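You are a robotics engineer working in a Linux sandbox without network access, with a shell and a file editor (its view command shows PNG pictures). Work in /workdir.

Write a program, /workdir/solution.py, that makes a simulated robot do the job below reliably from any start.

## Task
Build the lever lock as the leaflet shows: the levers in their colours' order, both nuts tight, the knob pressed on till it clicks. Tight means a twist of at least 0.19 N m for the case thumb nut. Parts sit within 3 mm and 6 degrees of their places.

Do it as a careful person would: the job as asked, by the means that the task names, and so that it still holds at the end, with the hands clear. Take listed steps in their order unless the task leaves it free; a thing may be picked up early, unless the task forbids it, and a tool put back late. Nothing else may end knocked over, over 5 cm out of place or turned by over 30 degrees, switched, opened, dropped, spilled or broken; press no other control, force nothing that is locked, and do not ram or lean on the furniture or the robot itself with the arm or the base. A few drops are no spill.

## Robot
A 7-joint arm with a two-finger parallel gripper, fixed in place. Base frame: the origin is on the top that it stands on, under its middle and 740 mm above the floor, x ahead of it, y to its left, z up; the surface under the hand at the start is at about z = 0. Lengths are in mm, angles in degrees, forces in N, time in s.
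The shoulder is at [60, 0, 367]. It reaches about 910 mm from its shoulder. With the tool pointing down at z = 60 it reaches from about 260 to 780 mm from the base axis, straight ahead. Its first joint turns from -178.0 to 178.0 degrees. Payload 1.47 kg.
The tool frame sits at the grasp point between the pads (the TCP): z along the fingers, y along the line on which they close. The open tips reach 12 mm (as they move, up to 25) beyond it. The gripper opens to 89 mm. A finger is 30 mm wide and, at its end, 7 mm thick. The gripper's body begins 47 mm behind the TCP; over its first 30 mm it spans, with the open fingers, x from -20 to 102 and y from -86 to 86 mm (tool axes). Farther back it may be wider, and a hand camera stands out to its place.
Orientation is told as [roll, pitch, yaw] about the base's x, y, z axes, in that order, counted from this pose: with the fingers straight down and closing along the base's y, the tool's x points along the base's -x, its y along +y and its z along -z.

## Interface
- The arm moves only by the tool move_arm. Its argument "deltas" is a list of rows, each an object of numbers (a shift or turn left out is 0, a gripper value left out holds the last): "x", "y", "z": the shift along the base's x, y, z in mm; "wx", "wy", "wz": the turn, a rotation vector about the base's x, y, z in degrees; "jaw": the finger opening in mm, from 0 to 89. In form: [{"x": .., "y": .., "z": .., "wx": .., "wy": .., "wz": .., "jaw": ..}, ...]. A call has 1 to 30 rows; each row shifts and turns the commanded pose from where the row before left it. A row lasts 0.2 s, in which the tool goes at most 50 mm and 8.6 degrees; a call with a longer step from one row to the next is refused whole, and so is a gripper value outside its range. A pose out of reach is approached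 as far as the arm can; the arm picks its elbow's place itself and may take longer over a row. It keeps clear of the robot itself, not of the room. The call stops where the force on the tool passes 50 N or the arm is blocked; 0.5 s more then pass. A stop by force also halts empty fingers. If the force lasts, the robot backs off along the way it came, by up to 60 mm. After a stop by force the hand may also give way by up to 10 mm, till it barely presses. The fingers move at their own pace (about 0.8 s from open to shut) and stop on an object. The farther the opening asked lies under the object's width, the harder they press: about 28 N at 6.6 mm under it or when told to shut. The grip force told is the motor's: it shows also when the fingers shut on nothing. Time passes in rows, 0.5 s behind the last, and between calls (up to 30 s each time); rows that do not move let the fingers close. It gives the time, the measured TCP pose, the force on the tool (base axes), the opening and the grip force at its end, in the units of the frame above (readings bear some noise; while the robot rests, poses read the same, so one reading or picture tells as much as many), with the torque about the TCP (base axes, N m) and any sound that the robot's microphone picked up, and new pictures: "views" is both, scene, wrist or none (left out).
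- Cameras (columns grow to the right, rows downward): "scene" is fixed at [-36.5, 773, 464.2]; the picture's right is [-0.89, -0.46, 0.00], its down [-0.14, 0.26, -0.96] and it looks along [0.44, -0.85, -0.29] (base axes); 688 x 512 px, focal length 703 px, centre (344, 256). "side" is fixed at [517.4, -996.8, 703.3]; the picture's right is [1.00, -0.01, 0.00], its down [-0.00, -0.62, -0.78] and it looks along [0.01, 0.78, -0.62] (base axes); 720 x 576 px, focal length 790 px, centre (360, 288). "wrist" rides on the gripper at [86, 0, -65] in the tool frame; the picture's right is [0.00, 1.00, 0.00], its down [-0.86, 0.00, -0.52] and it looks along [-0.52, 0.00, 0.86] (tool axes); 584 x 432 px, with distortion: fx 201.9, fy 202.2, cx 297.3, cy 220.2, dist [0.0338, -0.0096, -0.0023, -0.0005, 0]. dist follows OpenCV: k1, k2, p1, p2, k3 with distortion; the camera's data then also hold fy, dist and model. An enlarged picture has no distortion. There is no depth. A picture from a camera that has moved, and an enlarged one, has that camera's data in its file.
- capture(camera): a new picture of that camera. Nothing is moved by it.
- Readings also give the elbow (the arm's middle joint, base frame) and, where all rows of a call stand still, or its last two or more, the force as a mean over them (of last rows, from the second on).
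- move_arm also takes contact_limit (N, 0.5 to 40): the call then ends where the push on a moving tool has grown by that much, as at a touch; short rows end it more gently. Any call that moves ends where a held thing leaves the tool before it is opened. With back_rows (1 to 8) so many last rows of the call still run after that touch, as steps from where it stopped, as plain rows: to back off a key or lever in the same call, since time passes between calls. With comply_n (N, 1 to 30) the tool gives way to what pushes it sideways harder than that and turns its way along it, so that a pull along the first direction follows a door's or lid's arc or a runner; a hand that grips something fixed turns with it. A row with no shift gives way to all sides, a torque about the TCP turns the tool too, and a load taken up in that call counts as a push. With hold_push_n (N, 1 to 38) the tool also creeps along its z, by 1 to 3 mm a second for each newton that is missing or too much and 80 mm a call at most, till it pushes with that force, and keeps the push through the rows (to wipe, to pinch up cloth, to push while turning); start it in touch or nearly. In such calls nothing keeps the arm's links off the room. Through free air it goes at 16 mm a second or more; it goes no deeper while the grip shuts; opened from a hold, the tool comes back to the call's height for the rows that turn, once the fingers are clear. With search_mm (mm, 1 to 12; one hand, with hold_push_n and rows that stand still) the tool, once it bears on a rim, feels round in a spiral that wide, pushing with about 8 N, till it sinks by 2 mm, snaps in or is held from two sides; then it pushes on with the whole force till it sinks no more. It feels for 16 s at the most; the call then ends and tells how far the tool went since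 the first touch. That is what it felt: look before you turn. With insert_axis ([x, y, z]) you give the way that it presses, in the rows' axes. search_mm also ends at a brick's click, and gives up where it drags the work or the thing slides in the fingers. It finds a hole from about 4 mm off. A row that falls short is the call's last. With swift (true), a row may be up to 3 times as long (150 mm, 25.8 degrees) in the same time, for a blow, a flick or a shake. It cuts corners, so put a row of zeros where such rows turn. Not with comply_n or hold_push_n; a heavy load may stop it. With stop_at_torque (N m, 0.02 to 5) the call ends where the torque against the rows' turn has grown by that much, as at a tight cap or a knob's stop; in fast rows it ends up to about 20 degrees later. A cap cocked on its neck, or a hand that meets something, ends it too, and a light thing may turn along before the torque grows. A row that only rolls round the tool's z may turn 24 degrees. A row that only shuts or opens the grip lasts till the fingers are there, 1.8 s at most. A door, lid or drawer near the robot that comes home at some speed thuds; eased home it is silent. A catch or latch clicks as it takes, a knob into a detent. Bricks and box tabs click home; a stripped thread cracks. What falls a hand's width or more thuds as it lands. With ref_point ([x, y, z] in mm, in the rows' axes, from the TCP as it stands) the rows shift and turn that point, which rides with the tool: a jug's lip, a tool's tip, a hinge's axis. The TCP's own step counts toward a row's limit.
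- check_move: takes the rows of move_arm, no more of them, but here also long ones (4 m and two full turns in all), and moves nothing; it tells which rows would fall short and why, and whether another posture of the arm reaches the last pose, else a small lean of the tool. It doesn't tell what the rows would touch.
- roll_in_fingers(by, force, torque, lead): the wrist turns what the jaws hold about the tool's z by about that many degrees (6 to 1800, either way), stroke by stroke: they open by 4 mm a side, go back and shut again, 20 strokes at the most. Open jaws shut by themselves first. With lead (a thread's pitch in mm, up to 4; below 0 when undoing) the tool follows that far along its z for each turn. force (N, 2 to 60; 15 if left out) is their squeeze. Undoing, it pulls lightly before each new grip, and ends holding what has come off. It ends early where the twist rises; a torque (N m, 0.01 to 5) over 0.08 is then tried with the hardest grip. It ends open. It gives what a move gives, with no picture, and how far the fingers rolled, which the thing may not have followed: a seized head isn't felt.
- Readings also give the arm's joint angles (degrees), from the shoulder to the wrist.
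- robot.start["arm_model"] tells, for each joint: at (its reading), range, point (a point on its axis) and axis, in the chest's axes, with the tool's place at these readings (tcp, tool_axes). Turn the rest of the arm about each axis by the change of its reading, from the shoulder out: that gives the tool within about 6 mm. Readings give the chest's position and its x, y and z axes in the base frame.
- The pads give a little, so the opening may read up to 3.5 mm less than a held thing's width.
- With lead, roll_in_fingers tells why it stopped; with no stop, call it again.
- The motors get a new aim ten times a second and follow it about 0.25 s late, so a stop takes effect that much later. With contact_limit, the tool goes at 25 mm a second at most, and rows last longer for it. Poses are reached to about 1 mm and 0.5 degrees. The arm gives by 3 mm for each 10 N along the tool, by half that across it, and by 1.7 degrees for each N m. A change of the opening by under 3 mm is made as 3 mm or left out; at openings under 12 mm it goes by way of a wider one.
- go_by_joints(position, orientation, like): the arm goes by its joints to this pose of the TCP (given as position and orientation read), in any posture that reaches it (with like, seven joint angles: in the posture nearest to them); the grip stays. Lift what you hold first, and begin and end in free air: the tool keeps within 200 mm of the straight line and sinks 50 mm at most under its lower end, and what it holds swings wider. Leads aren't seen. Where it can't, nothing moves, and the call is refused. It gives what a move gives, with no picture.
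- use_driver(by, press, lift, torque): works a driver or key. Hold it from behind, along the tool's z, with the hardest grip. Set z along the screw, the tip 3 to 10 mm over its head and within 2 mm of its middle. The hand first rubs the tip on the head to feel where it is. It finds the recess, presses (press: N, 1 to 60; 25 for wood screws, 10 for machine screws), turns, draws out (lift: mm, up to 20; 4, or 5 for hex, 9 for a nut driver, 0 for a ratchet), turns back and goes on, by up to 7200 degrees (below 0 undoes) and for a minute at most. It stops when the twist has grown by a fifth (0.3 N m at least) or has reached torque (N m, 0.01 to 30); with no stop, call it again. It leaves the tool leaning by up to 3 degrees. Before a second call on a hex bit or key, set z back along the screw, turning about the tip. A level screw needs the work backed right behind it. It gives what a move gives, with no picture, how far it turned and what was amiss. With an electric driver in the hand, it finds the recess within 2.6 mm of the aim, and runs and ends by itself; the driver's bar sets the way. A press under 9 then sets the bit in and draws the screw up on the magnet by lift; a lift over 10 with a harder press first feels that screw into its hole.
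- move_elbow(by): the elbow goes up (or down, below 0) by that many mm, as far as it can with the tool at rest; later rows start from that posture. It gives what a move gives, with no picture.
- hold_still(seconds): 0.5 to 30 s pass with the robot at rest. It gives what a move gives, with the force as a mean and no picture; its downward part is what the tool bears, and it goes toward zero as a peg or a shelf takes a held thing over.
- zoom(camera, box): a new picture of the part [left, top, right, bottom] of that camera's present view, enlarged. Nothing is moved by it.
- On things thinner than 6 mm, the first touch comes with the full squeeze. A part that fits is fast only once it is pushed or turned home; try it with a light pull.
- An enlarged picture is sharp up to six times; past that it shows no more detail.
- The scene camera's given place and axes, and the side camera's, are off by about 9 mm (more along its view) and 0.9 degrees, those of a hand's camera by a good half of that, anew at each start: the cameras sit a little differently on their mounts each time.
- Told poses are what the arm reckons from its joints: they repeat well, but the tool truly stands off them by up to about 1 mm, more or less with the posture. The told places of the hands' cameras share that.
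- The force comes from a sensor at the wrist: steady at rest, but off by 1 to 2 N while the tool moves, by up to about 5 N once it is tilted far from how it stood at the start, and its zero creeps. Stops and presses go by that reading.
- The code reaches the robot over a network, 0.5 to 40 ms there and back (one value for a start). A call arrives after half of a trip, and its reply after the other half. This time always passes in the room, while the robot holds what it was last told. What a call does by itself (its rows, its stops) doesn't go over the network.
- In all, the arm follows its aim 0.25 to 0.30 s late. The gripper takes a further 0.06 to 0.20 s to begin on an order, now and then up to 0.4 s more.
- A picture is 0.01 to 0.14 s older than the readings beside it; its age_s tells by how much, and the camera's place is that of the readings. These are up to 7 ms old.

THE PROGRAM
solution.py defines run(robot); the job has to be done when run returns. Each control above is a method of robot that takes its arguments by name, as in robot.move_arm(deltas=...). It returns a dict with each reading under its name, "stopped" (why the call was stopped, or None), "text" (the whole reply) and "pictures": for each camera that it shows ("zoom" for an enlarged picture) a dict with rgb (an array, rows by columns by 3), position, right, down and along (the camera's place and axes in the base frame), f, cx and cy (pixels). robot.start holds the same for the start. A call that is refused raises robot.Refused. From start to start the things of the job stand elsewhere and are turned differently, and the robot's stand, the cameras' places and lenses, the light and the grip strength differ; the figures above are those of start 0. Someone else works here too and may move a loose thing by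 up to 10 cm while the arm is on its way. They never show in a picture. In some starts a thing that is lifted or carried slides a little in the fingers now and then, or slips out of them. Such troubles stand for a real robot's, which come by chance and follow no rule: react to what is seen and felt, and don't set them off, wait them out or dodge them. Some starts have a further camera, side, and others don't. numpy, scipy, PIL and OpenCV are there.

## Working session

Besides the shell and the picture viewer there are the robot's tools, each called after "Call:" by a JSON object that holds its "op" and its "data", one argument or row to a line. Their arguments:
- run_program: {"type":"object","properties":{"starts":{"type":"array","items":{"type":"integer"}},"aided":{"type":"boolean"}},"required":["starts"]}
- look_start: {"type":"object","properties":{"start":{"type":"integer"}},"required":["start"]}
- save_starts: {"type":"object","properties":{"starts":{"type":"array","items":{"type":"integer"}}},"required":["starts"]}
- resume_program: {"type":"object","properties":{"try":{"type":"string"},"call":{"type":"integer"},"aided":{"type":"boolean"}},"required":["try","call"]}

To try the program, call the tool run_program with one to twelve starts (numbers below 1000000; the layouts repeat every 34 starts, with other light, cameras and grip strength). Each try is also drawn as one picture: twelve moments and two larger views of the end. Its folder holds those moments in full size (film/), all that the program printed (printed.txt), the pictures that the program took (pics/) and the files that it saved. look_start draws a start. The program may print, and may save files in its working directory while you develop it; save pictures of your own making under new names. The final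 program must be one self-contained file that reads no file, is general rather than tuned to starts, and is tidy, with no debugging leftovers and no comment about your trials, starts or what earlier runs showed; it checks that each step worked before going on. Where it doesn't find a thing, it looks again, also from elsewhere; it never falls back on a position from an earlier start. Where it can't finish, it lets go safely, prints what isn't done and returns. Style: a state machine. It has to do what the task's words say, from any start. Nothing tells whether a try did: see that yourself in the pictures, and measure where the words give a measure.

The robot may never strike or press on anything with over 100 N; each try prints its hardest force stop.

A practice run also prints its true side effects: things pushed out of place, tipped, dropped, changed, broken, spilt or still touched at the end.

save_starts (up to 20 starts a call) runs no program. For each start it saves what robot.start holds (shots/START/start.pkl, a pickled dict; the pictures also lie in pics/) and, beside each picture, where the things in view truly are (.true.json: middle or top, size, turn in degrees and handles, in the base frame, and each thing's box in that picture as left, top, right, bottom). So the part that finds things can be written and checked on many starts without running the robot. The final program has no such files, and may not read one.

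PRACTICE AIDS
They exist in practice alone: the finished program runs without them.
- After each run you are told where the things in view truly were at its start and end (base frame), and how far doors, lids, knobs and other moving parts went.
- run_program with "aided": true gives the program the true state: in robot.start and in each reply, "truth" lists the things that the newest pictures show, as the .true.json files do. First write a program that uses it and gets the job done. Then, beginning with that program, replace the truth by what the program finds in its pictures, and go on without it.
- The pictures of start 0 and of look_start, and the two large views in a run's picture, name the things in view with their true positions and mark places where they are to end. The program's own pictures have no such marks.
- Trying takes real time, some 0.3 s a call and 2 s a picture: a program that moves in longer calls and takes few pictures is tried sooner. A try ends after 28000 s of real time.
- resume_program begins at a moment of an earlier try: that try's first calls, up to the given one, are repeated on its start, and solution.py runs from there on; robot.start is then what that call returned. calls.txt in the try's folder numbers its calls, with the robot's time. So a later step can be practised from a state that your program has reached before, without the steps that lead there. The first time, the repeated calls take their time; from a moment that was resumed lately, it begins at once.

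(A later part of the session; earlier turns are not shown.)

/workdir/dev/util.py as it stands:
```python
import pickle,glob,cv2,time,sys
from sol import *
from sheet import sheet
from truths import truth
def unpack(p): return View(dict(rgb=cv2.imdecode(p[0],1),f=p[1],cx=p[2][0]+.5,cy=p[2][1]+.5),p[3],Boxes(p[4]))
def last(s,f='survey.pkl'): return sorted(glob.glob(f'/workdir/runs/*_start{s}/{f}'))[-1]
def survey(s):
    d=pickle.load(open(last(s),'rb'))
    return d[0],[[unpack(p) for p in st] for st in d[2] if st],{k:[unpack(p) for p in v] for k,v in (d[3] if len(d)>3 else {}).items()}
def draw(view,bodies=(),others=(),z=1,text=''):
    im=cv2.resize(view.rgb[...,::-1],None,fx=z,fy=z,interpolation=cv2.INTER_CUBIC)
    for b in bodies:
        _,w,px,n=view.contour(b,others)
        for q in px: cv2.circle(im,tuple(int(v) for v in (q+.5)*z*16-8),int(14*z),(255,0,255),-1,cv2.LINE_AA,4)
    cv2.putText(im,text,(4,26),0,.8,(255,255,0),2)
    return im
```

```bash
cd /workdir; cat src/i_work.py
```

```text
# ---------------------------------------------------------------------------------- moving and looking about

HEADROOM = 58       # nothing that may have been moved unseen stands higher than this


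class Failure(Exception):
    """A step did not work."""


def over(pose, terrain, points):
    """A pose raised till the points are well clear of all that is below."""
    return raised(pose, max(terrain.lifts([pose], points)[0, -1] + 10, 0))


def route(start, goal, terrain, points):
    """Poses that lead up from start, round the shoulder at a safe height, and down to the goal."""
    a, b = polar(start), polar(goal)
    length = max(norm(goal[:3, 3] - start[:3, 3]), 2.4 * norm((b - a)[3:]))
    legs = int(np.clip(length / 70, 1, 8))
    steps = 1 + int(length / 12 / legs)
    way = np.linspace(a, b, legs * steps + 1)
    rise = terrain.lifts([from_polar(*at) for at in way], points)[:, -1] + 10
    safe = maximum_filter1d(np.where(rise > 0, way[:, 2] + rise, 0), 2 * steps + 1)[::steps]
    way = way[::steps]
    way[:, 2] = np.maximum(way[:, 2], np.minimum(np.maximum.accumulate(safe), np.maximum.accumulate(safe[::-1])[::-1]))
    return [from_polar(*at) for at in way] + [goal]


class Worker:
    """Travels and looks, clear of everything that is known to stand around."""

    def __init__(self, robot):
        self.arm = Arm(robot)
        self.kit = None
        self.parts = parts_list()
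        self.part = None            # the part in work
        self.held = None            # its pose in the tool's frame while the fingers hold it
        self.held_width = 0.0

    def bodies(self, without=None):
        fixed = [] if self.kit is None else [Body(CASE, self.kit), Body(HOLDERS, self.kit)]
        return fixed + [part.body for part in self.parts if part is not without and part.pose is not None]

    def overall(self, without=None):
        terrain = Terrain(self.kit, self.bodies(without if self.held is None else self.part), 400 * EX, 900, 2.0)
        terrain.heights[1:-1, 1:-1] = np.maximum(terrain.heights[1:-1, 1:-1], HEADROOM - 10)
        return terrain

    def outline(self, opening=0, held=None):
        """Points on the hand and on what it holds, in the tool's frame."""
        points, held = hand_points(round(opening or self.arm.opening)), self.held if held is None else held
        return points if held is None else np.vstack([points, apply(held, self.part.kind.shape.skin)])

    def travel(self, goal, then=(), jaw=None):
        """Goes to a pose in free air if the arm can, and can then go on through further poses."""
        arm, terrain = self.arm, self.overall()
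        points = self.outline() if self.held is not None else mitten_points(round(max(arm.opening, jaw or 0)))
        if arm.flipped and self.held is None:
            spot = from_polar(heading(apply(self.kit, (-60, -200, 0)) - SHOULDER), HANDY, 240, 0)
            arm.move(*route(raised(arm.aim, max(240 - arm.aim[2, 3], 0)), spot, terrain, points))
            arm.go_by_joints(spot)
        path = route(arm.aim, goal, terrain, points)
        if self.held is None and not arm.chain.solve(path[1:] + list(then))[1].all():
            return False
        arm.raise_elbow(0.5)
        if not arm.can_follow(path + list(then)):
            arm.raise_elbow(0.03)
            if not arm.can_follow(path + list(then)):
                return False
        if not arm.move(*path, jaw=jaw, rest=2, stride=48 if self.held is None else 30):
            self.check_grip()
            raise Failure("the arm was stopped on its way")
        return True

    def rise(self):
        """Goes straight up till the hand is clear of everything."""
        self.grope(over(self.arm.aim, self.overall(), self.outline(WIDE_OPEN)), 25, 5)

    def viewpoints(self, point, distance):
        """Tool poses that the arm can take to look at a point, and their lines of sight."""
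        poses, sights = [], []
        for roll, lean, slant in lattice(range(-135, 136, 45), (-16, 0, 18, 36), np.radians((10, 26))):
            axes = from_polar(heading(point - SHOULDER), 0, 0, roll, 0, -lean)[:3, :3]
            sights.append(axes @ (-np.sin(slant), 0, np.cos(slant)))
            poses.append(rigid(axes, point - distance * sights[-1] - axes @ CAMERA[:3, 3]))
        poses, sights = np.array(poses), np.array(sights)
        joints, good = self.arm.chain.solve(poses)
        good &= (joints[:, 5] > 12) & (self.overall().room(poses, mitten_points(WIDE_OPEN), 10) >= 10)
        return poses[good], sights[good]

    def face(self, point, distances, preference):
        """Goes to the viewpoint that the preference, a cost of its polar pose and line of sight, likes best."""
        options, roll = [], polar(self.arm.aim)[3]
        for distance in distances:
            options += [(preference(polar(pose), sight) + abs(polar(pose)[3] - roll) / 20 + distance / 4, pose, sight)
                        for pose, sight in zip(*self.viewpoints(point, distance))]
        for _, pose, sight in sorted(options, key=lambda option: option[0])[:6]:
            if self.travel(pose, jaw=WIDE_OPEN):
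                return sight
        return None

    def overview(self, point, tile, aside=0):
        """Four views that together show the table around a point, from above it or a little aside."""
        def preference(at, sight):
            return angle_between(sight, -EZ) + (380 - at[2]) / 3

        if self.face(point + aside, (230 + tile, 190 + tile), preference) is None:
            return []
        across, along = unit(self.arm.tool[:3, 1] * (1, 1, 0)), unit(np.cross(self.arm.tool[:3, 1], EZ))
        return [self.arm.zoom(point + 1.35 * tile * a * across + tile * b * along, 1.1 * tile)
                for a, b in lattice((-1, 1), (-1, 1))]

    def close_ups(self, body, count, margin):
        """Close views of a body from several sides."""
        views, sights = [], []

        def preference(at, sight):
            apart = min([angle_between(sight, other) for other in sights] + [45])
            hidden = STAND.hide(body.hull, body.middle - 200 * sight).mean()
            return max(angle_between(sight, -EZ), 25) - 2 * apart + 100 * hidden

        for _ in range(count):
            sight = self.face(body.middle, (165, 200, 250), preference)
            if sight is not None:
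                sights.append(sight)
                views.append(self.arm.zoom(body.hull, margin))
        return views

    def examine(self, part, credible):
        """Looks closely at the place where a part is thought to be; tells its pose, if it is there, and the views.

        In its seat a part's edges run close to those of others, so there none of them are claimed.
        """
        kind, body, others, near_seat = part.kind, part.body, self.bodies(part), part.near_seat(self.kit)
        views = self.close_ups(body, 2, 16)
        if not views:
            return None, views
        for view in () if near_seat else views:
            view.claim([Body(BARE_MAT, self.kit), *others])
        place = undo(self.kit, body.middle)
        relief = Relief([[view] for view in views], place[:2] - 22, place[:2] + 22, self.kit)
        level = max(body.hull[:, 2].min() - self.kit[2, 3], 0)
        guesses = next(relief.search(kind.shape, kind.rests, (level,), 1, len(kind.rests)))
        fit = best_fit(kind, [part.pose] + guesses, views, others, self.kit, 0.2)
        return kind.nearest(fit.pose, part.pose) if fit.score > (LIKELY if near_seat else credible) else None, views

    def grope(self, goal, limit=3.0, stride=1.5):
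        """A slow move that ends at a touch; tells whether it got to the goal."""
        arrived = self.arm.move(goal, stride=stride, swing=2, contact_limit=limit)
        self.check_grip()
        return arrived

    def check_grip(self):
        if self.held is not None and (abs(self.arm.opening - self.held_width) > 4 or not self.holding()):
            self.held_width = self.arm.opening
            raise Failure(f"the {self.part.name} slipped")

    def holding(self):
        return self.held is not None and self.arm.opening > 1.5

    def check_hold(self):
        """Finds how the part sits in the fingers by now; tells whether that could be seen."""
        kind, tool = self.part.kind, self.arm.tool
        guess = Body(kind.shape, tool @ self.held)
        fit = fit_in_hand(guess, self.arm.zoom(guess.hull, 8), self.bodies(self.part), tool, kind.play)
        if fit.score > FAINT:
            self.held = inverse(tool) @ fit.pose
        return fit.score > FAINT

    def check_kit(self, point):
        """The kit's pose as it shows from where the hand is now. If it has been pushed, what is built goes along."""
        view, case = self.arm.zoom(point, 50), Body(CASE, self.kit)
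        others = self.bodies(self.part)[2:]
        others.append(self.part.body if self.held is None else Body(self.part.kind.shape, self.arm.tool @ self.held))
        fit = refine(case, [view], others, (0.5, 0.5, 0.25, 0.03, 0.03, 0.08), reach=1.4, most=4000)
        pushed = refine(case, [view], others, (4, 4, 0.25, 0.03, 0.03, 1.5), reach=6, most=4000)
        if pushed.score > max(fit.score + 0.08, 0.3):
            for part in self.parts:
                if part.done:
                    part.pose = pushed.pose @ inverse(self.kit) @ part.pose
            self.kit = pushed.pose
            return self.kit
        return fit.pose if fit.score > FAINT else self.kit
```

```bash
cd /workdir; cat src/j_job.py
```

```text
# ------------------------------------------------------------------------------------------------ the job

TRIES = 12                  # how often one part may be begun
SURVEY = ((-180, 10), (-160, -200), (0, -210), (0, 10), (160, 20), (160, -200), (320, -190), (380, -80), (300, 20))
WORK_PLACE = (((-320, -340), (450, 165)), ((-420, -420), (520, 175)))     # searched at first, and later on
NUT_WIDTH = NUT.handles[0].width
SNUG, TIGHT = 0.09, 0.19    # twists in N m: of a nut that has come down on the cover, and of a tight one
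PUSHES = (8, 14, 20, 26, 32, 38, 38)    # in N, on the knob
STROKES = 26                # the half turns that a nut may take
SEARCH = [radius * np.array([np.cos(2.4 * n), np.sin(2.4 * n)]) for n, radius in enumerate(0.32 * np.arange(22) ** 0.5)]
FAILURES = 20               # how many steps may fail in all


class Job(Worker):
    """The state machine: each state does one step, checks it and returns the next state."""

    def __init__(self, robot):
        super().__init__(robot)
        self.plan = self.planner = None
        self.surveys = self.tries = self.failures = self.strokes = 0
        self.snug = False       # whether the nut in work has come down on the cover
        self.idle_twist = 0.0   # what the wrist reads with the fingers free

    def start(self):
        """Draws the hand in, away from whatever may stand around, and turns it to the middle of its range."""
        arm = self.arm
        at = polar(arm.aim)
        at[3] += 360 * round((arm.reading["joint angles"][6] - at[3]) / 360)
        inside = np.r_[np.clip(at[0], -70, 10), 370, 300, at[3], 0, 0]
        way = np.vstack([np.linspace(at, inside, 4), np.linspace(inside, inside * (1, 1, 1, 0, 0, 0), 5)])
        arm.move(*(from_polar(*at) for at in way))
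        arm.raise_elbow()
        return self.find_case

    def find_case(self):
        arm = self.arm
        for azimuth in (-10, -40, 20):
            way = np.linspace(polar(arm.aim), (azimuth, 360, 300, 0, 0, -25), 4)
            arm.move(*(from_polar(*at) for at in way), jaw=WIDE_OPEN, rest=2)
            spots = [apply(shift(SHOULDER[0]) @ turn(z=azimuth), spot) for spot in lattice((350, 560), (-280, 0, 280), (0,))]
            views = [arm.zoom(spot, 130) for spot in spots]
            relief = Relief([views], (250, -450), (750, 450), np.eye(4))
            for pose, in relief.search(CASE, UP, (MAT_TOP,), 3):
                fit = refine(Body(CASE, pose), views, spread=(5, 5, 10, 1, 1, 4), reach=5, slack=0.4)
                if fit.score > 0.3 and fit.seen > 300:
                    self.kit = arm.chain.kit = fit.pose
                    return self.calibrate
        raise Failure("the lock case was not found")

    def calibrate(self):
        """Looks at the case from many sides to learn where it stands and how the camera sits on the hand."""
        eyes, cases, miss = [], [], np.inf
        for roll, lean in ((0, 0), (45, 18), (135, 0), (90, -16), (-45, 18), (-135, 0), (-90, 18), (0, -16)):
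            point = apply(self.kit, (10, 0, 45))
            if self.face(point, (210,), lambda at, sight: abs(at[3] - roll) + 2 * abs(at[5] + lean)) is None:
                continue
            view = self.arm.zoom(apply(self.kit, lattice((-70, 100), (-55, 55), (50,))), 2)
            fit = max((refine(Body(CASE, self.kit), [view], spread=(6, 6, 6, 1, 1, 1), reach=reach, most=2000)
                       for reach in (2, 5, 12)), key=lambda fit: fit.score)
            if fit.score > 0.3:
                eyes.append(view.pose @ inverse(self.arm.mount))
                cases.append(eyes[-1] @ inverse(view.pose) @ fit.pose)
                self.arm.mount, self.kit, miss = calibrated(eyes, cases)
        if len(eyes) < 4 or miss > 0.5:
            self.kit, self.arm.mount = None, np.eye(4)
            raise Failure("the views of the case do not agree")
        return self.survey

    def survey(self):
        """Looks over the whole work place, each time from other spots, and finds all the loose parts."""
        again = min(self.surveys, 1)
        aside = apply(turn(z=140 * self.surveys), (45 * again, 0, 0))
        stations = [self.overview(apply(self.kit, aside + (x, y, 0)), 100) for x, y in SURVEY]
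        loose = [part for part in self.parts if not part.done and (part is not self.part or part.pose is None)]
        self.surveys += 1
        self.identify(loose, stations, WORK_PLACE[again], again)
        return self.next_part

    def seek(self):
        """Looks for the part around the place where it was lost; it may lie there in any way."""
        point = np.r_[self.part.lost_at[:2], 20]
        stations = [self.overview(point, 55, apply(turn(z=angle + 50 * self.tries), (70, 0, 0)))
                    for angle in (0, 120, 240)]
        place = undo(self.kit, point)[:2]
        self.identify([self.part], stations, (place - 110, place + 110), 2)
        return self.survey if self.part.pose is None else self.next_part

    def identify(self, parts, stations, area, rigour):
        """Takes the best sightings that do not get in each other's way; looks closer at the doubtful ones."""
        stations, doubts = [views for views in stations if views], Counter()
        fixed = self.bodies()[:2] + [part.body for part in self.parts if part not in parts and part.pose is not None]
        sightings = sight_parts(parts, stations, fixed, self.kit, area, rigour) if stations else []
        for part in parts:
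            part.lose()
        for kind, fit in sightings:
            part = next((part for part in parts if part.kind is kind and part.pose is None), None)
            if part is None or any(Body(kind.shape, fit.pose).overlap(other) > 0.06 for other in self.bodies()):
                continue
            if fit.score < SURE and doubts[kind] < 4:
                doubts[kind] += 1
                part.pose = fit.pose
                part.pose, _ = self.examine(part, self.credible)
            elif fit.score >= SURE:
                part.pose = fit.pose
        sort_levers([part for part in parts if part.kind is LEVER], stations)

    @property
    def credible(self):
        """The score from which a close look is believed; it sinks as the search goes on."""
        return LIKELY - 0.015 * max(self.tries - 2, 0)

    def next_part(self):
        part = next((part for part in self.parts if not part.done), None)
        if part is None:
            return self.finish
        if part is not self.part:
            self.part, self.tries = part, 0
        self.tries += 1
        if self.tries > TRIES or self.failures >= FAILURES:
            return self.finish
        return self.inspect if part.pose is not None else self.survey if part.lost_at is None else self.seek

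    def inspect(self):
        """Looks closely at the part in work."""
        part = self.part
        pose, views = self.examine(part, self.credible)
        seen = part
        if pose is not None and part.kind is LEVER:
            seen, pose = self.read_lever(pose, views)
        if pose is None or seen.done:
            part.lose()
            return self.seek
        part.pose, seen.pose = seen.pose, pose      # two levers that were mistaken for each other change places
        if seen is not part:
            return self.next_part
        if norm(part.body.middle - self.kit[:3, 3]) < 130:
            self.check_kit(part.body.middle)
        if part.sits(self.kit):
            return self.seated
        if part.fast:
            raise Failure(f"the {part.name} is fast but does not sit as it should")
        self.planner = Planner(self.arm.chain, self.kit, self.bodies(part), part)
        return self.choose_grip

    def read_lever(self, pose, views):
        """Tells which lever has been seen, and its pose; the outline is the same both ways up, but not the print."""
        printed, misses = face_up(pose, views), paint_misses(pose, views)
        lever = min(self.parts, key=lambda part: misses.get(part.name, np.inf)) if printed else self.part
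        return lever, pose if printed == (pose[2, 2] > 0) else pose @ LEVER_OVER

    def choose_grip(self):
        self.plan = self.planner.plan()
        if self.plan is None or len(self.part.refused) > 15:
            self.part.refused = ()
            raise Failure(f"no grip was found for the {self.part.name}")
        if self.plan.seating and self.part.kind is NUT:
            spin = polar(self.plan.target @ self.plan.grip)[3] - polar(self.on_nut())[3]
            self.plan = self.plan._replace(target=self.plan.target @ turn(z=spin))
        return self.approach

    def approach(self):
        """Goes over the part and looks whether it still lies as it did."""
        arm, part, plan = self.arm, self.part, self.plan
        grip, end = part.pose @ plan.grip, plan.target @ plan.grip
        terrain, laden = self.overall(part), self.outline(plan.width, inverse(plan.grip))
        hover = over(withdrawn(grip, 25), self.overall(), mitten_points(round(plan.opening)))
        onward = [withdrawn(grip, 25), grip, *route(grip, over(end, terrain, laden), terrain, laden), end]
        if not self.travel(hover, onward, plan.opening):
            part.refused += (grip,)
            return self.choose_grip
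        view = arm.zoom(part.body.hull, 6)
        fit = refine(part.body, [view], self.bodies(part), (0.7, 0.7, 0.3, 0.3, 0.3, 1.5), reach=2)
        if fit.score < 0.7 * LIKELY:
            return self.next_part
        part.pose = fit.pose
        return self.pick

    def pick(self):
        """Shuts the fingers on the part; a flat one is taken with their tips down on the table."""
        arm, part, plan = self.arm, self.part, self.plan
        grip = part.pose @ plan.grip
        flat = part.body.hull[:, 2].max() - apply(grip, hand_points(round(plan.width)))[:, 2].min() < 4
        if self.grope(withdrawn(grip, 25), 4, 5) and not self.grope(raised(grip, -2.5 * flat), 3, 2.5) and not flat:
            arm.move(withdrawn(arm.aim, 0.7))
        if norm(grip[:3, 3] - arm.tool[:3, 3]) > 2.5 + flat:
            part.refused += (grip,)
            raise Failure(f"the fingers met something on their way to the {part.name}")
        arm.grip(0)
        if not -plan.give < arm.opening - plan.width < 2:
            raise Failure(f"the fingers did not close on the {part.name}")
        self.held, self.held_width = inverse(arm.tool) @ part.pose, arm.opening
        return self.lift

    def lift(self):
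        """Lifts the part clear of what is around it; from under the stand's edge it is drawn out first."""
        way, hull = [self.arm.aim], self.part.body.hull
        if STAND.gaps(lift(hull[:, :2], STAND_TOP))[0] < 4:
            way += [raised(way[0], 6), shift(STAND_FRONT + 6 - hull[:, 0].min(), 0, 6) @ way[0]]
        rise = self.planner.around.lifts(way[-1:], self.outline())[0, -3]
        if not all(self.grope(pose, 25, 5) for pose in way[1:] + [raised(way[-1], np.clip(rise, 0, 60) + 12)]):
            self.held = None
            raise Failure(f"the {self.part.name} is stuck")
        self.check_hold()
        return self.carry

    def bring(self):
        """Takes the part over the place where it is to go, if the arm can."""
        goal = self.plan.target @ inverse(self.held)
        return self.travel(over(goal, self.overall(), self.outline()), [goal])

    def carry(self):
        if not self.bring():
            raise Failure(f"the {self.part.name} cannot be brought to its place")
        return self.insert if self.plan.seating else self.set_down

    def set_down(self):
        self.check_hold()
        target = self.plan.target @ inverse(self.held)
        if self.grope(raised(target, 8), 4, 5):
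            self.grope(raised(target, -2))
        return self.release

    def insert(self):
        """Lowers the part into its seat; where it is held up, tries again a little aside."""
        arm, part, target = self.arm, self.part, self.plan.target
        seat, terrain = inverse(self.kit) @ target, Terrain(self.kit, self.bodies(part), target[:3, 3])
        hand, offsets = hand_points(round(self.plan.width + RELEASE_SPARE)), list(SEARCH)
        self.check_hold()
        hold, arm.clicked = self.held, False    # each look starts from this hold, so that its errors do not add up
        for _ in SEARCH:
            goal, aside = target @ inverse(self.held), offsets.pop(0)
            entry = max(terrain.lifts([goal], self.outline())[0, -4], 0) + 9
            if arm.aim[2, 3] < goal[2, 3] + entry:
                self.grope(raised(arm.aim, goal[2, 3] + entry - arm.aim[2, 3]), 15, 4)
            self.grope(raised(goal, entry), 4, 5)
            self.held = hold
            if not self.check_hold():
                raise Failure(f"the {part.name} cannot be made out in the fingers")
            if norm(apply(self.held - hold, part.kind.shape.hull)).max() > 2:
                hold = self.held
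            falls = terrain.lifts([target @ inverse(self.held)], hand)[0, :3] + 0.8
            slid = norm(step_between(self.held, inverse(self.plan.grip), part.kind.shape.middle)) > 5
            if slid and falls[0] > part.kind.drop + 2:
                raise Failure(f"the {part.name} has slid too far in the fingers")
            fall = np.clip(falls[falls < part.kind.drop + 2].max(initial=falls[0]), -1, part.kind.drop)
            goal = self.check_kit(target[:3, 3]) @ shift(*aside) @ seat @ inverse(self.held)
            arm.settle(raised(goal, entry))
            free = arm.force
            self.grope(raised(goal, fall), 2.5)
            if arm.tool[2, 3] - goal[2, 3] < max(fall, 0) + 1.8 + part.kind.proud:
                return self.start_thread if part.kind is NUT else self.release
            nudge = ((arm.force - free) @ self.kit[:3, :3])[:2]
            if norm(nudge) > 0.5 and norm(aside) < 1.6:
                offsets.insert(0, aside + 0.55 * unit(nudge))
        raise Failure(f"the {part.name} does not go into its seat")

    def release(self):
        arm, part = self.arm, self.part
        part.pose, self.held = arm.tool @ self.held, None
        self.let_go(self.plan.width)
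        if self.plan.seating:
            return self.verify
        part.pose, part.releases = at_rest(part.body), (*part.releases, part.pose[2, :3])
        return self.next_part

    def open_fingers(self, width, spare):
        """Opens the fingers beyond a part's width, as far as there is room."""
        arm = self.arm
        terrain = Terrain(self.kit, self.bodies(self.part), arm.tool[:3, 3], 150)
        openings = [min(round(width + more), WIDE_OPEN) for more in np.linspace(spare, RELEASE_SPARE, 6)]
        roomy = [opening for opening in openings if terrain.room([arm.tool], hand_points(opening), -1.5)[0] >= 1]
        arm.grip(max((roomy + openings[-1:])[0], 12))

    def let_go(self, width):
        self.open_fingers(width, 12)
        self.grope(withdrawn(self.arm.aim, 25), 8, 5)
        self.arm.move(raised(self.arm.aim, 25), rest=2)

    def verify(self):
        """Looks whether the part sits in its seat."""
        part = self.part
        seated = Body(part.kind.shape, part.kind.nearest(self.kit @ part.seat, part.pose))
        fit = fit_in_seat(seated, [self.arm.zoom(seated.hull, 10)], self.bodies(part))
        part.pose = fit.pose
        return self.seated if fit.score > LIKELY and part.sits(self.kit) else self.next_part

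    def seated(self):
        part = self.part
        if part.kind.proud and not part.fast:
            return self.reach_nut if part.kind is NUT else self.press
        part.done = True
        return self.next_part

    def on_nut(self, turned=0.0, height=0.0):
        """The tool's pose at a nut's stud, so far into a half turn whose ends are clear of the cover's boss."""
        azimuth, radius, seat = polar(self.kit @ self.part.seat @ DOWN)[:3]
        roll = np.clip((azimuth - heading(self.kit[:3, 0])) % 180 - 180, -150, -30)
        return from_polar(azimuth, radius, seat + 4.5 + tip_reach(NUT_WIDTH) + height, roll + turned)

    def start_thread(self):
        """Gives the nut half a turn about its own axis under a light push, so that the thread takes."""
        arm, axis = self.arm, (self.arm.tool @ self.held)[:3, 3]
        arm.move(*(nudged(arm.aim, np.r_[np.zeros(5), -angle], axis) for angle in span(30, 180, 30)), hold_push_n=3)
        arm.aim = arm.tool
        self.part.pose, self.held, self.strokes, self.snug = arm.tool @ self.held, None, 0, False
        return self.regrip

    def reach_nut(self):
        if not self.travel(self.on_nut(0, 30), [self.on_nut(), self.on_nut(90), self.on_nut(180)], NUT_WIDTH + 7):
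            raise Failure(f"the {self.part.name} is out of reach")
        self.strokes, self.snug = 0, False
        return self.regrip

    def regrip(self):
        """Opens the fingers, turns them back above the cover's boss and takes the nut anew."""
        arm = self.arm
        self.strokes += 1
        if self.strokes > STROKES:
            raise Failure(f"the {self.part.name} does not get tight")
        self.open_fingers(NUT_WIDTH, 7)
        turned = wrapped(polar(arm.aim)[3] - polar(self.on_nut(90))[3]) + 90
        arm.move(self.on_nut(turned, 10), rest=0)
        arm.roll(-turned, jaw=NUT_WIDTH + 7)
        if not self.grope(self.on_nut(), 4, 5):
            raise Failure(f"the fingers met something on their way to the {self.part.name}")
        self.idle_twist = arm.twist
        arm.grip(0)
        if not -4 < arm.opening - NUT_WIDTH < 1.5:
            raise Failure(f"the fingers did not close on the {self.part.name}")
        return self.tighten if self.snug else self.screw

    def screw(self):
        """Runs the nut down by half a turn, or till it is snug."""
        self.snug = not self.arm.roll(180, stop_at_torque=SNUG)
        return self.regrip

    def tighten(self):
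        """Turns the nut as hard as the grip allows, then feels in small steps whether that is tight."""
        arm, twists = self.arm, []
        arm.roll(35, swing=4, rest=0)
        for _ in range(25):
            arm.roll(2, rest=0)
            twists.append(arm.twist - self.idle_twist)
            if twists[-1] > TIGHT + max(0.08 - 0.004 * len(twists), 0.02):
                self.part.fast = True
                self.let_go(NUT_WIDTH)
                return self.verify
        self.snug = max(twists) > SNUG
        return self.regrip

    def press(self):
        """Presses on the knob with the shut fingers, harder and harder, till it clicks."""
        arm, knob = self.arm, self.part
        top = rigid(place=apply(knob.pose, 2 * knob.kind.shape.middle)) @ DOWN
        azimuth, radius, height = polar(top)[:3]
        touch = from_polar(azimuth, radius, height + tip_reach(0), np.clip(polar(arm.aim)[3], -90, 90))
        if not self.travel(raised(touch, 20), [touch], 0):
            raise Failure("the knob is out of reach")
        if self.grope(raised(touch, -4)):
            raise Failure("the fingers did not meet the knob")
        for push in PUSHES:
            drift = (touch - arm.tool)[:2, 3]
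            arm.move(shift(*drift) @ arm.aim, stride=1, rest=8, hold_push_n=push)
            if arm.clicked:
                break
        arm.move(raised(arm.aim, 50), stride=8, rest=2)
        arm.aim = arm.tool
        knob.fast = arm.clicked
        return self.verify if knob.fast else self.next_part

    def recover(self):
        """Frees the hand after a step that failed, and has a new look around."""
        arm, part = self.arm, self.part
        if self.kit is None:
            return self.start
        if self.holding():
            return self.park
        if self.held is not None:
            part.pose, self.held = arm.tool @ self.held, None
            return self.trace_fall
        if arm.reading["gripper_force"] > 5:
            self.open_fingers(arm.opening, 8)
        self.rise()
        return self.survey

    def trace_fall(self):
        """A part that has been dropped may have fallen into its seat; else it is sought."""
        part = self.part
        self.rise()
        if not part.near_seat(self.kit):
            part.lose()
            return self.seek
        part.pose = part.kind.nearest(self.kit @ part.seat, part.pose)
        return self.next_part

    def park(self):
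        """Takes a part that will not go where it should to a free spot, to grip it anew."""
        self.rise()
        for target in self.planner.parkings(self.arm.tool @ self.held, inverse(self.held)):
            self.plan = self.plan._replace(target=target, seating=False)
            if self.bring():
                return self.set_down
        self.put_down()
        return self.trace_fall

    def put_down(self):
        """Lowers what the fingers hold till it touches, and lets it go."""
        arm, part = self.arm, self.part
        arm.move(raised(arm.aim, -150), stride=4, contact_limit=3)
        part.pose, self.held = arm.tool @ self.held, None
        self.let_go(self.held_width)

    def finish(self):
        """Puts down what the fingers still hold, right where they are, and takes the hand clear."""
        arm = self.arm
        if self.holding():
            self.put_down()
        arm.move(raised(arm.aim, np.clip(260 - arm.aim[2, 3], 0, 100)))
        return self.report

    def report(self):
        missing = [part.name for part in self.parts if not part.done]
        print("Not done: " + ", ".join(missing) if missing else "The lock is built.")

    def after(self, failure):
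        """The state that follows on a failure."""
        print(f"Trouble: {failure}")
        self.failures += 1
        beyond = self.failures - FAILURES
        return self.recover if beyond <= 0 else self.finish if beyond == 1 else self.report


def run(robot):
    job = Job(robot)
    state = job.start
    while state:
        try:
            state = state()
        except (Failure, robot.Refused) as failure:
            state = job.after(failure)
```

```bash
cd /workdir; cat dev/t_log.py dev/t_drop.py dev/build.py dev/off.py dev/show.py dev/l1.py dev/D dev/S dev/L; ls runs; df -h /workdir | tail -1; du -sh runs; free -m; nproc
```

```text
# ---- development tail: logs states and calls, saves overlays and resumable states
import pickle,time,traceback,os
STOP=globals().get('STOP');RESUME=globals().get('RESUME');LOG=open('log.txt','w');CALLS=[0];JOB=[None]
def log(*a): print(*a,file=LOG,flush=True)
def r1(v,n=1): return str(np.round(np.asarray(v,float),n).tolist()).replace(', ',' ')
def pack(v): return (cv2.imencode('.jpg',v.rgb,[1,97])[1],v.f,v.centre,v.pose,v.screens.items)
class Spy:
    def __init__(s,r):
        s.r=r;s.start=r.start;s.Refused=r.Refused
        if RESUME:
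            now=r.hold_still(seconds=.5);_,s.state,d=min(RESUME,key=lambda x:abs(x[0]+1.5-now['time_s']));d=pickle.loads(d);d['pictures']['wrist']['rgb']=np.zeros(d['pictures']['wrist']['rgb'],np.uint8);s.start={**now,**d}
        pickle.dump({k:s.start[k] if k!='pictures' else dict(wrist=s.start[k]['wrist']) for k in('arm_model','pictures','chest position')},open('start.pkl','wb'))
    def __getattr__(s,n):
        def call(**k):
            CALLS[0]+=1;o=getattr(s.r,n)(**k)
            if n=='check_move':
                if 'every row is in reach' not in o['text']: log('    #%d CHECK'%CALLS[0],o['text'][:200])
            elif n!='zoom':
                j=JOB[0];d=k.get('deltas',[]);tot=[sum(r.get(a,0) for r in d) for a in 'xyz']
                p=undo(j.kit,o['position']) if j.kit is not None else o['position']
                log('    #%d t%.0f %s n%d d%s %s-> %s F%s M%s w%.1f'%(CALLS[0],o['time_s'],n[:6],len(d),r1(tot),''.join('%s=%s '%(a[:7],b) for a,b in k.items() if a not in('deltas','position','orientation','like')),r1(p),r1(o['ft_force']),r1(o['wrist_torque'],2),o['width'])+(' j'+r1(o['joint angles'],0).replace('.0','') if len(d)>5 or not d else ''),(o['stopped'] or '').replace('the force on the tool changed by as much as was asked','TOUCH'),*['%s:%s'%(a,b) for a,b in o.items() if a not in s.start and a not in('stopped','text','pictures','truth') and 'mean' not in a and 'joints allow' not in a])
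                for l in o['text'].split('\n'):
                    if any(w in l.lower() for w in('sound','heard','click','thud','crack','leant')): log('      SOUND',l[:150])
                if o['stopped'] and not os.path.exists('stop.txt'): open('stop.txt','w').write(o['text'])
            return o
        return call
FITS=[]
_mv=Arm.move
def mv(s,*p,**k):
    o=_mv(s,*p,**k);j=JOB[0]
    if o and p and j.kit is not None: log('      miss',r1((s.tool-p[-1])[:3,3]@j.kit[:3,:3]))
    return o
Arm.move=mv
def spy_fit(name):
    f=globals()[name]
    def g(*a,**k):
        o=f(*a,**k);j=JOB[0]
        if name=='best_fit':
            if a[5]>.25: return o
            body,views,others=Body(a[0].shape,a[1][0]),a[2],a[3]
        else: body,views,others=a[0],a[1] if isinstance(a[1],list) else [a[1]],a[2]
        fr=a[3] if name=='fit_in_hand' else j.kit
        d=step_between(body.pose,o.pose,body.shape.middle);d=np.r_[d[:3]@fr[:3,:3],d[3:]@fr[:3,:3]]
        log('  F%d %s %s score %.2f seen %d moved %s at %s tilt %.1f'%(len(FITS),name,j.part and j.part.name,o.score,o.seen,r1(d),r1(apply(inverse(j.kit)@o.pose,body.shape.middle)),angle_between(o.pose[:3,2],EZ)))
        shapes=[CASE,HOLDERS]+[p.kind.shape for p in j.parts]
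        pickle.dump((name,shapes.index(body.shape),body.pose,o,[pack(v) for v in views],[(shapes.index(b.shape),b.pose) for b in others],fr,j.kit) if 0 else (name,shapes.index(body.shape),body.pose,tuple(o),[pack(v) for v in views],[(shapes.index(b.shape),b.pose) for b in others],fr,j.kit),open('F%d.pkl'%len(FITS),'wb'));FITS.append(1)
        return o
    globals()[name]=g
for n in('best_fit','fit_in_hand','fit_in_seat'): spy_fit(n)
_ck=Worker.check_kit
def ck(s,p):
    k=s.kit;o=_ck(s,p);log('  kit moved' if s.held is not None else '  kit seen',r1((apply(o,undo(k,p))-p)@k[:3,:3],2),'PUSHED' if s.kit is not k else '(none)' if o is k else '');return o
Worker.check_kit=ck
_sp=sight_parts
SV=[]
def sight_parts(parts,stations,fixed,kit,area,th):
    o=_sp(parts,stations,fixed,kit,area,th);shapes=[CASE,HOLDERS]+[p.kind.shape for p in JOB[0].parts];pickle.dump((kit,([p.name for p in parts],[(shapes.index(b.shape),b.pose) for b in fixed],area,th),[[pack(v) for v in s] for s in stations]),open('survey%d.pkl'%len(SV),'wb'));log('  V%d'%len(SV));SV.append(1)
    for k in dict.fromkeys(p.kind for p in parts): log('  sight',[p.name for p in parts if p.kind is k][0],' '.join('%.2f@%d,%d'%(f.score,*undo(kit,Body(k.shape,f.pose).middle)[:2]) for kk,f in o if kk is k)[:150])
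    return o
def run(robot):
    robot=Spy(robot);job=JOB[0]=Job(robot);state=job.start;states={};t0=time.time();trail=[]
    if RESUME:
        CALLS[0],job.kit,job.arm.mount,P,job.surveys=pickle.loads(robot.state);state=job.next_part;CALLS[0]+=1
        for p,(q,d) in zip(job.parts,P): p.pose,p.done,p.fast=q,d,d
        job.arm.chain.kit=job.kit
    while state:
        n=state.__name__
        if n=='next_part':
            states[CALLS[0]]=pickle.dumps((CALLS[0],job.kit,job.arm.mount,[(p.pose,p.done) for p in job.parts],job.surveys));pickle.dump(states,open('states.pkl','wb'))
            if STOP and any(p.done and p.name==STOP for p in job.parts): state=job.finish;continue
        log('==',n,job.part and job.part.name,'call',CALLS[0],'real %d'%(time.time()-t0),'mem',__import__('resource').getrusage(0).ru_maxrss//1024)
        if n=='approach':
            pl=job.plan;a,b=polar(job.part.pose@pl.grip),polar(pl.target@pl.grip)
            log('  plan %s cost %.1f w%d/%d tip %s pick r%d roll %d lean %d,%d  end r%d roll %d lean %d,%d tilt %d'%('seat' if pl.seating else 'TABLE',pl.cost,pl.width,pl.opening,r1(apply(pl.grip,(0,0,tip_reach(pl.width)))),*a[[1,3,4,5]],*b[[1,3,4,5]],angle_between(pl.target[:3,2],EZ)))
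        if n=='report':
            k=job.kit;print('kit',r1(k[:3,3]),round(heading(k[:3,0]),1)) if k is not None else 0
        try: state=state()
        except (Failure,robot.Refused) as f:
            log('!! FAILURE',f);state=job.after(f)
        except Exception: log(traceback.format_exc());print(traceback.format_exc()[-600:]);break
# ---- development tail (after t_log.py): drops parts once on purpose, skips those that cannot be finished
import zlib
FAILURES=90;DROPPED=set();ARMED=[0];RNG=[];DROP=globals().get('DROP','');TRUE={}
_carry,_order,_next=Job.carry,Arm.order,Job.next_part
def carry(s):
    if not RNG: RNG.append(np.random.default_rng(zlib.crc32(s.kit.tobytes())))
    if s.part.name not in DROPPED and (not DROP or any(w in s.part.name for w in DROP.split(','))): DROPPED.add(s.part.name);ARMED[0]=1
    return _carry(s)
def order(s,rows,**k):
    if ARMED[0] and len(rows)>4:
        ARMED[0]=0;n=RNG[0].integers(3,min(9,len(rows)-1)) if RNG[0].random()<.85 else RNG[0].integers(3,len(rows)-1)
        rows=[dict(r) for r in rows[:n+1]];rows[n-2]['jaw']=float(s.opening+9);log('  DROP',JOB[0].part.name,'row',n)
        _order(s,rows,**k);return _order(s,[{'jaw':0.}])
    return _order(s,rows,**k)
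def next_part(s):
    o=_next(s)
    if o==s.finish and not all(p.done for p in s.parts) and s.failures<FAILURES:
        log('!! SKIPPED',s.part.name);print('SKIPPED',s.part.name);s.part.done=True
        if s.part.kind is LEVER:
            for p in s.parts:
                if p.kind is LEVER and not p.done: p.seat=raised(p.seat,-3)
        return s.next_part
    return o
Job.carry,Arm.order,Job.next_part=carry,order,next_part
_zoom=Arm.zoom
def zoom(s,*a):
    class R:
        def zoom(_,**k):
            o=r.zoom(**k);j=JOB[0]
            if j.part and j.held is None and j.part.name in DROPPED:
                w=j.part.name.replace('first ','').replace('second ','').replace(' lever',' lock').replace('key','bit key').replace('knob','door knob')
                for t in o.get('truth') or ():
                    if w in t['name']:
                        p=undo(j.kit,t['centre']);key=(t['name'],*np.round(p/3))
                        if key not in TRUE: TRUE[key]=1;log('  true',t['name'],r1(p,0),'tilt',t['tilt'])
            return o
    r=s.robot;s.robot=R()
    try: return _zoom(s,*a)
    finally: s.robot=r
Arm.zoom=zoom
def after(s,f): 
    s.failures+=1;return s.recover if s.failures<=FAILURES else s.report
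Job.after=after
# build.py [VAR=value ...] [resume=RUNDIR:CALL] [tail.py ...]
import glob,sys,pickle
src=''.join(open(f).read() for f in sorted(glob.glob('/workdir/src/*.py')))
open('/workdir/dev/sol.py','w').write(src)
for f in sys.argv[1:]:
    if f.startswith('resume='):
        import re;R=[]
        for item in f[7:].split(','):
            d,c=item.split(':');d=glob.glob('/workdir/runs/%s*'%d)[0];S=pickle.load(open(d+'/states.pkl','rb'));c=max(S) if c=='last' else int(c)
            st=pickle.load(open(d+'/start.pkl' if glob.glob(d+'/start.pkl') else '/workdir/shots/%s/start.pkl'%re.search(r'start(\d+)',d)[1],'rb'));w=dict(st['pictures']['wrist']);w['rgb']=w['rgb'].shape
            t=[float(m[2]) for m in re.finditer(r'#(\d+) t(\d+)',open(d+'/log.txt').read()) if int(m[1])<=c][-1]
            R.append((t,S[c],pickle.dumps(dict(arm_model=st['arm_model'],pictures=dict(wrist=w),**{'chest position':st['chest position']}))));print(d,c,t)
        src+='\nRESUME=%r\n'%R
    elif '=' in f: src+='\n%s=%r\n'%tuple(f.split('=',1))
    else: src+='\n\n'+open('/workdir/dev/'+f).read()
open('/workdir/solution.py','w').write(src)
compile(src,'solution.py','exec');print(len(src.splitlines()),'lines')
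# offline state of a run: load(run, call)
from util import *
import glob
def load(run,call=None):
    d=glob.glob('/workdir/runs/%s'%run)[0];S=pickle.load(open(d+'/states.pkl','rb'));call=call or max(S)
    _,kit,mount,P,_=pickle.loads(S[call]);parts=parts_list()
    for p,(q,dn) in zip(parts,P): p.pose,p.done,p.fast=q,dn,dn
    chain=Chain(pickle.load(open(d+'/start.pkl','rb')));chain.kit=kit
    return chain,kit,parts
def others(kit,parts,p): return [Body(CASE,kit),Body(HOLDERS,kit)]+[o.body for o in parts if o is not p and o.pose is not None]
def show(pl,part):
    if not pl: return 'none'
    a,b=polar(part.pose@pl.grip),polar(pl.target@pl.grip);tip=apply(pl.grip,(0,0,tip_reach(pl.width)))
    return 'cost %.1f w%d/%d tip %s pick r%d roll %d lean %d,%d  end r%d roll %d lean %d,%d tilt %d'%(pl.cost,pl.width,pl.opening,tip.round(1),*a[[1,3,4,5]],*b[[1,3,4,5]],angle_between(pl.target[:3,2],EZ))
# show.py RUN F1 F2 ... : overlays of logged fits -> s.png
from util import *
SH=[CASE,HOLDERS]+[p.kind.shape for p in parts_list()]
def load(run,n):
    name,i,guess,fit,views,others,fr,kit=pickle.load(open(glob.glob(f'/workdir/runs/{run}*/F{n}.pkl')[0],'rb'))
    return name,Body(SH[i],guess),Fit(*fit),[unpack(v) for v in views],[Body(SH[k],p) for k,p in others],fr,kit
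def grid(ims,cols,w,out='/workdir/dev/s.png'):
    ims=[cv2.resize(i,(w,int(w*.74)),interpolation=cv2.INTER_AREA) for i in ims];ims+=[ims[0]*0]*(-len(ims)%cols)
    cv2.imwrite(out,np.vstack([np.hstack(ims[i:i+cols]) for i in range(0,len(ims),cols)]))
if __name__=='__main__':
    ims=[]
    for n in sys.argv[2:]:
        run=sys.argv[1]
        if '/' in n: run,n=n.split('/')
        n,*k=n.split(':');name,b,fit,views,others,fr,kit=load(run,n)
        for v in ([views[int(k[0])]] if k else views): ims.append(draw(v,[Body(b.shape,fit.pose)],others,1,'%s F%s %.2f'%(run,n,fit.score)))
    grid(ims,*((2,584) if len(ims) in(2,4) else (3,520) if len(ims)<10 else (4,420)))
from util import *
def surv(run,n=0):
    kit,meta,st=pickle.load(open(glob.glob('/workdir/runs/%s*/survey%d.pkl'%(run,n))[0],'rb'));return kit,meta,[[unpack(p) for p in s] for s in st]
if __name__=='__main__':
  ims=[]
  for run in ('035_start68','035_start75','035_start78','037_start57','037_start50','033_start54'):
    kit,_,st=surv(run)
    plane=kit@shift(-350,50,0)
    size=np.array([800,220]);acc=np.zeros((800,220,3));n=np.zeros((800,220,1))
    for s in st[3:5]+st[:1]+st[8:]:
      for v in s:
        m=v.spread(v.unscreened,plane,size)[...,None]*(n==0);acc+=v.spread(v.rgb,plane,size)*m;n+=m
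    im=np.uint8(acc/np.maximum(n,1)).transpose(1,0,2)[::-1,:,::-1].copy()
    for x in range(-300,450,100): cv2.putText(im,str(x),(x+350-10,215),0,.4,(0,255,255));cv2.line(im,(x+350,190),(x+350,200),(0,255,255))
    cv2.line(im,(0,220-126),(20,220-126),(0,255,255));ims.append(im)
  cv2.imwrite('s.png',np.vstack([np.hstack(ims[i:i+2]) for i in (0,2,4)]))
#!/bin/bash
# D RUN part [n] : the story of one part after its drop
dev/L $1 | awk -v p="$2" '$0~"DROP "p{f=1} f' | grep -v "^  kit\|survey" | awk -v p="$2" '!/^  sight/ || $0~"sight "p' | head -${3:-24} | cut -c1-135
#!/usr/bin/env python3
# S RUN : per part: looks(e) picks(p) insertion tries(i) surveys(S) table(T) failures(!), lowest scores
import sys,glob,re
for d in sorted(glob.glob('/workdir/runs/%s*'%sys.argv[1])):
    out={};cur='-';real=0
    try: L=open(d+'/log.txt').read().splitlines()
    except: continue
    for l in L:
        m=re.match(r'== (\w+) (.*) call (\d+) real (\d+)',l)
        if m:
            st,p,c,real=m.groups()
            if st!='next_part': cur=p.replace(' lever','').replace(' bolt','')[:6]
            out[cur]=out.get(cur,'')+{'survey':'S','inspect':'e','pick':'p','park':'P','set_down':'T','tighten':'t','press':'k'}.get(st,'')
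        elif l.startswith('  kit moved'): out[cur]+='i'
        elif l.startswith('!!'): out[cur]+='!%s '%c
        elif l.startswith('Traceback'): out[cur]+='CRASH'
    print(d.split('/')[-1],'real',real,' '.join('%s:%s'%(k,v) for k,v in out.items() if v not in('epi','S','','epit','epik') ))
#!/bin/bash
# L RUN : fits, plans and failures ; L RUN a b : everything between two calls
f=$(ls -d /workdir/runs/$1*|head -1)/log.txt
if [ -z "$2" ]; then grep -E '^  (F[0-9]|plan|kit|DROP|true|sight)|^!!|== (survey|finish)|Trace|Error' $f | sed 's/best_fit //; s/fit_in_//; s/score //; s/moved //' | cut -c1-150
else awk -v a=$2 -v b=$3 '/^    #/{n=substr($1,2)+0} /^==/{n=$(NF-4)} n>=a&&n<=b' $f | sed 's/move_a //; s/contact=/c=/;s/^ *//' | cut -c1-${4:-170}; fi
002_start1
004_start0
005_start17
006_start17
007_start22
008_start22
009_start0
010_start10
010_start13
010_start14
010_start21
010_start22
010_start24
010_start25
010_start28
011_start0
012_start0
012_start1
012_start7
012_start9
013_start6
014_start1
015_start1
016_start7
017_start7
018_start7
019_start7
020_start7
021_start10
021_start13
021_start14
021_start2
021_start22
021_start28
021_start6
021_start8
022_start10
022_start13
022_start14
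022_start19
022_start21
022_start22
022_start27
022_start28
022_start6
022_start8
023_start8
024_start10
024_start13
024_start14
024_start19
024_start21
024_start22
024_start27
024_start28
024_start6
024_start8
025_start10
025_start14
025_start19
025_start22
025_start27
025_start28
025_start6
025_start8
026_start8
027_start8
028_start22
029_start35
029_start37
029_start43
029_start46
029_start59
029_start63
029_start64
029_start65
030_start64
031_start64
032_start0
033_start36
033_start38
033_start39
033_start45
033_start51
033_start52
033_start54
033_start58
034_start54
035_start68
035_start74
035_start75
035_start76
035_start78
035_start81
035_start82
035_start83
036_start84
037_start50
037_start53
037_start55
037_start56
037_start57
037_start60
/dev/vda        252G  6.9G   75G   9% /
5.3G	runs
               total        used        free      shared  buff/cache   available
Mem:            3984         381        3405          13         461        3603
Swap:              0           0           0
2
```

```bash
cd /workdir; dev/L 037_start55 258 268 190; echo; dev/L 037_start50 502 512 190; cd dev; python3 show.py 037_start55 17 18 037_start50/46
```

```text
#259 t296 n8 d[-68.4 101.4 -114.1] -> [-206.2 -23.7 121.8] F[0.2 -0.3 0.1] M[0.03 0.02 -0.01] w89.0 j[33 10 -29 144 10 44 44] 
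miss [0.5 -0.3 0.0]
#262 t300 n16 d[20.1 -31.7 -21.6] -> [-169.6 -32.1 100.4] F[-0.4 -0.1 -0.1] M[0.01 -0.05 0.0] w89.0 j[44 12 -41 153 23 20 120] 
miss [0.2 -0.4 0.2]
F17 best_fit yellow lever score 0.62 seen 535 moved [0.7 -0.1 -0.0 0.7 -0.2 0.2] at [-169.8 -45.5 16.9] tilt 165.0
== choose_grip yellow lever call 263 real 311 mem 360
== approach yellow lever call 263 real 311 mem 360
plan seat cost 4.3 w28/39 tip [42.0 0.0 3.3] pick r351 roll 30 lean 16,0  end r511 roll 29 lean 4,8 tilt 0
#265 t306 n19 d[-1.8 -32.7 -9.9] -> [-147.8 -56.5 89.9] F[0.1 0.0 0.1] M[0.01 0.02 0.0] w38.4 j[5 13 -15 149 49 27 -19] 
miss [0.1 -0.4 -0.5]
== pick yellow lever call 266 real 314 mem 360
#267 t308 n6 d[-0.3 -0.1 -22.8] c=4 -> [-147.6 -57.0 66.9] F[0.0 0.2 0.4] M[-0.04 0.01 0.01] w38.4 j[4 18 -13 148 56 25 -25] 
miss [0.4 -0.4 -0.5]
#268 t310 n11 d[4.0 5.4 -23.9] c=3 -> [-148.4 -50.4 42.7] F[0.1 -0.4 -0.1] M[0.06 0.03 0.01] w38.4 j[2 23 -9 145 63 23 -30] 
miss [0.4 -0.2 -0.5]

#503 t624 n8 d[-74.7 119.2 -111.2] -> [-253.2 15.3 124.8] F[0.5 -0.1 -0.7] M[-0.01 0.11 0.0] w88.8 j[15 -1 2 156 3 41 50] 
miss [0.1 -0.6 0.1]
#506 t628 n16 d[26.9 -26.5 -21.6] -> [-216.1 16.4 103.4] F[0.3 0.2 -0.7] M[-0.03 0.06 0.01] w88.8 j[10 -1 2 166 0 15 137] 
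miss [-0.6 0.1 0.2]
F46 best_fit white lever score 0.61 seen 535 moved [0.6 -0.7 -0.9 -0.4 0.4 0.0] at [-212.5 2.1 19.0] tilt 10.8
== choose_grip white lever call 507 real 635 mem 367
== approach white lever call 507 real 635 mem 367
plan seat cost 3.1 w28/39 tip [45.0 0.0 0.5] pick r291 roll 50 lean 7,7  end r444 roll 26 lean 0,0 tilt 0
#509 t633 n16 d[9.8 -28.9 -17.1] -> [-188.1 3.3 86.5] F[0.3 0.1 -0.8] M[0.01 0.07 0.04] w38.4 j[0 7 4 158 17 24 32] 
miss [0.2 0.4 0.4]
== pick white lever call 510 real 638 mem 367
#511 t635 n6 d[0.2 -0.5 -22.2] c=4 -> [-187.5 3.2 64.6] F[0.3 0.1 -0.7] M[0.0 0.07 0.04] w38.4 j[-1 13 5 156 20 20 29] 
miss [0.3 0.4 0.5]
#512 t638 n12 d[-0.4 -0.2 -25.2] c=3 -> [-187.4 3.5 39.3] F[0.4 0.1 -0.5] M[0.0 0.08 0.04] w38.4 j[-2 19 6 155 23 15 26] 
miss [0.5 0.9 0.2]
```

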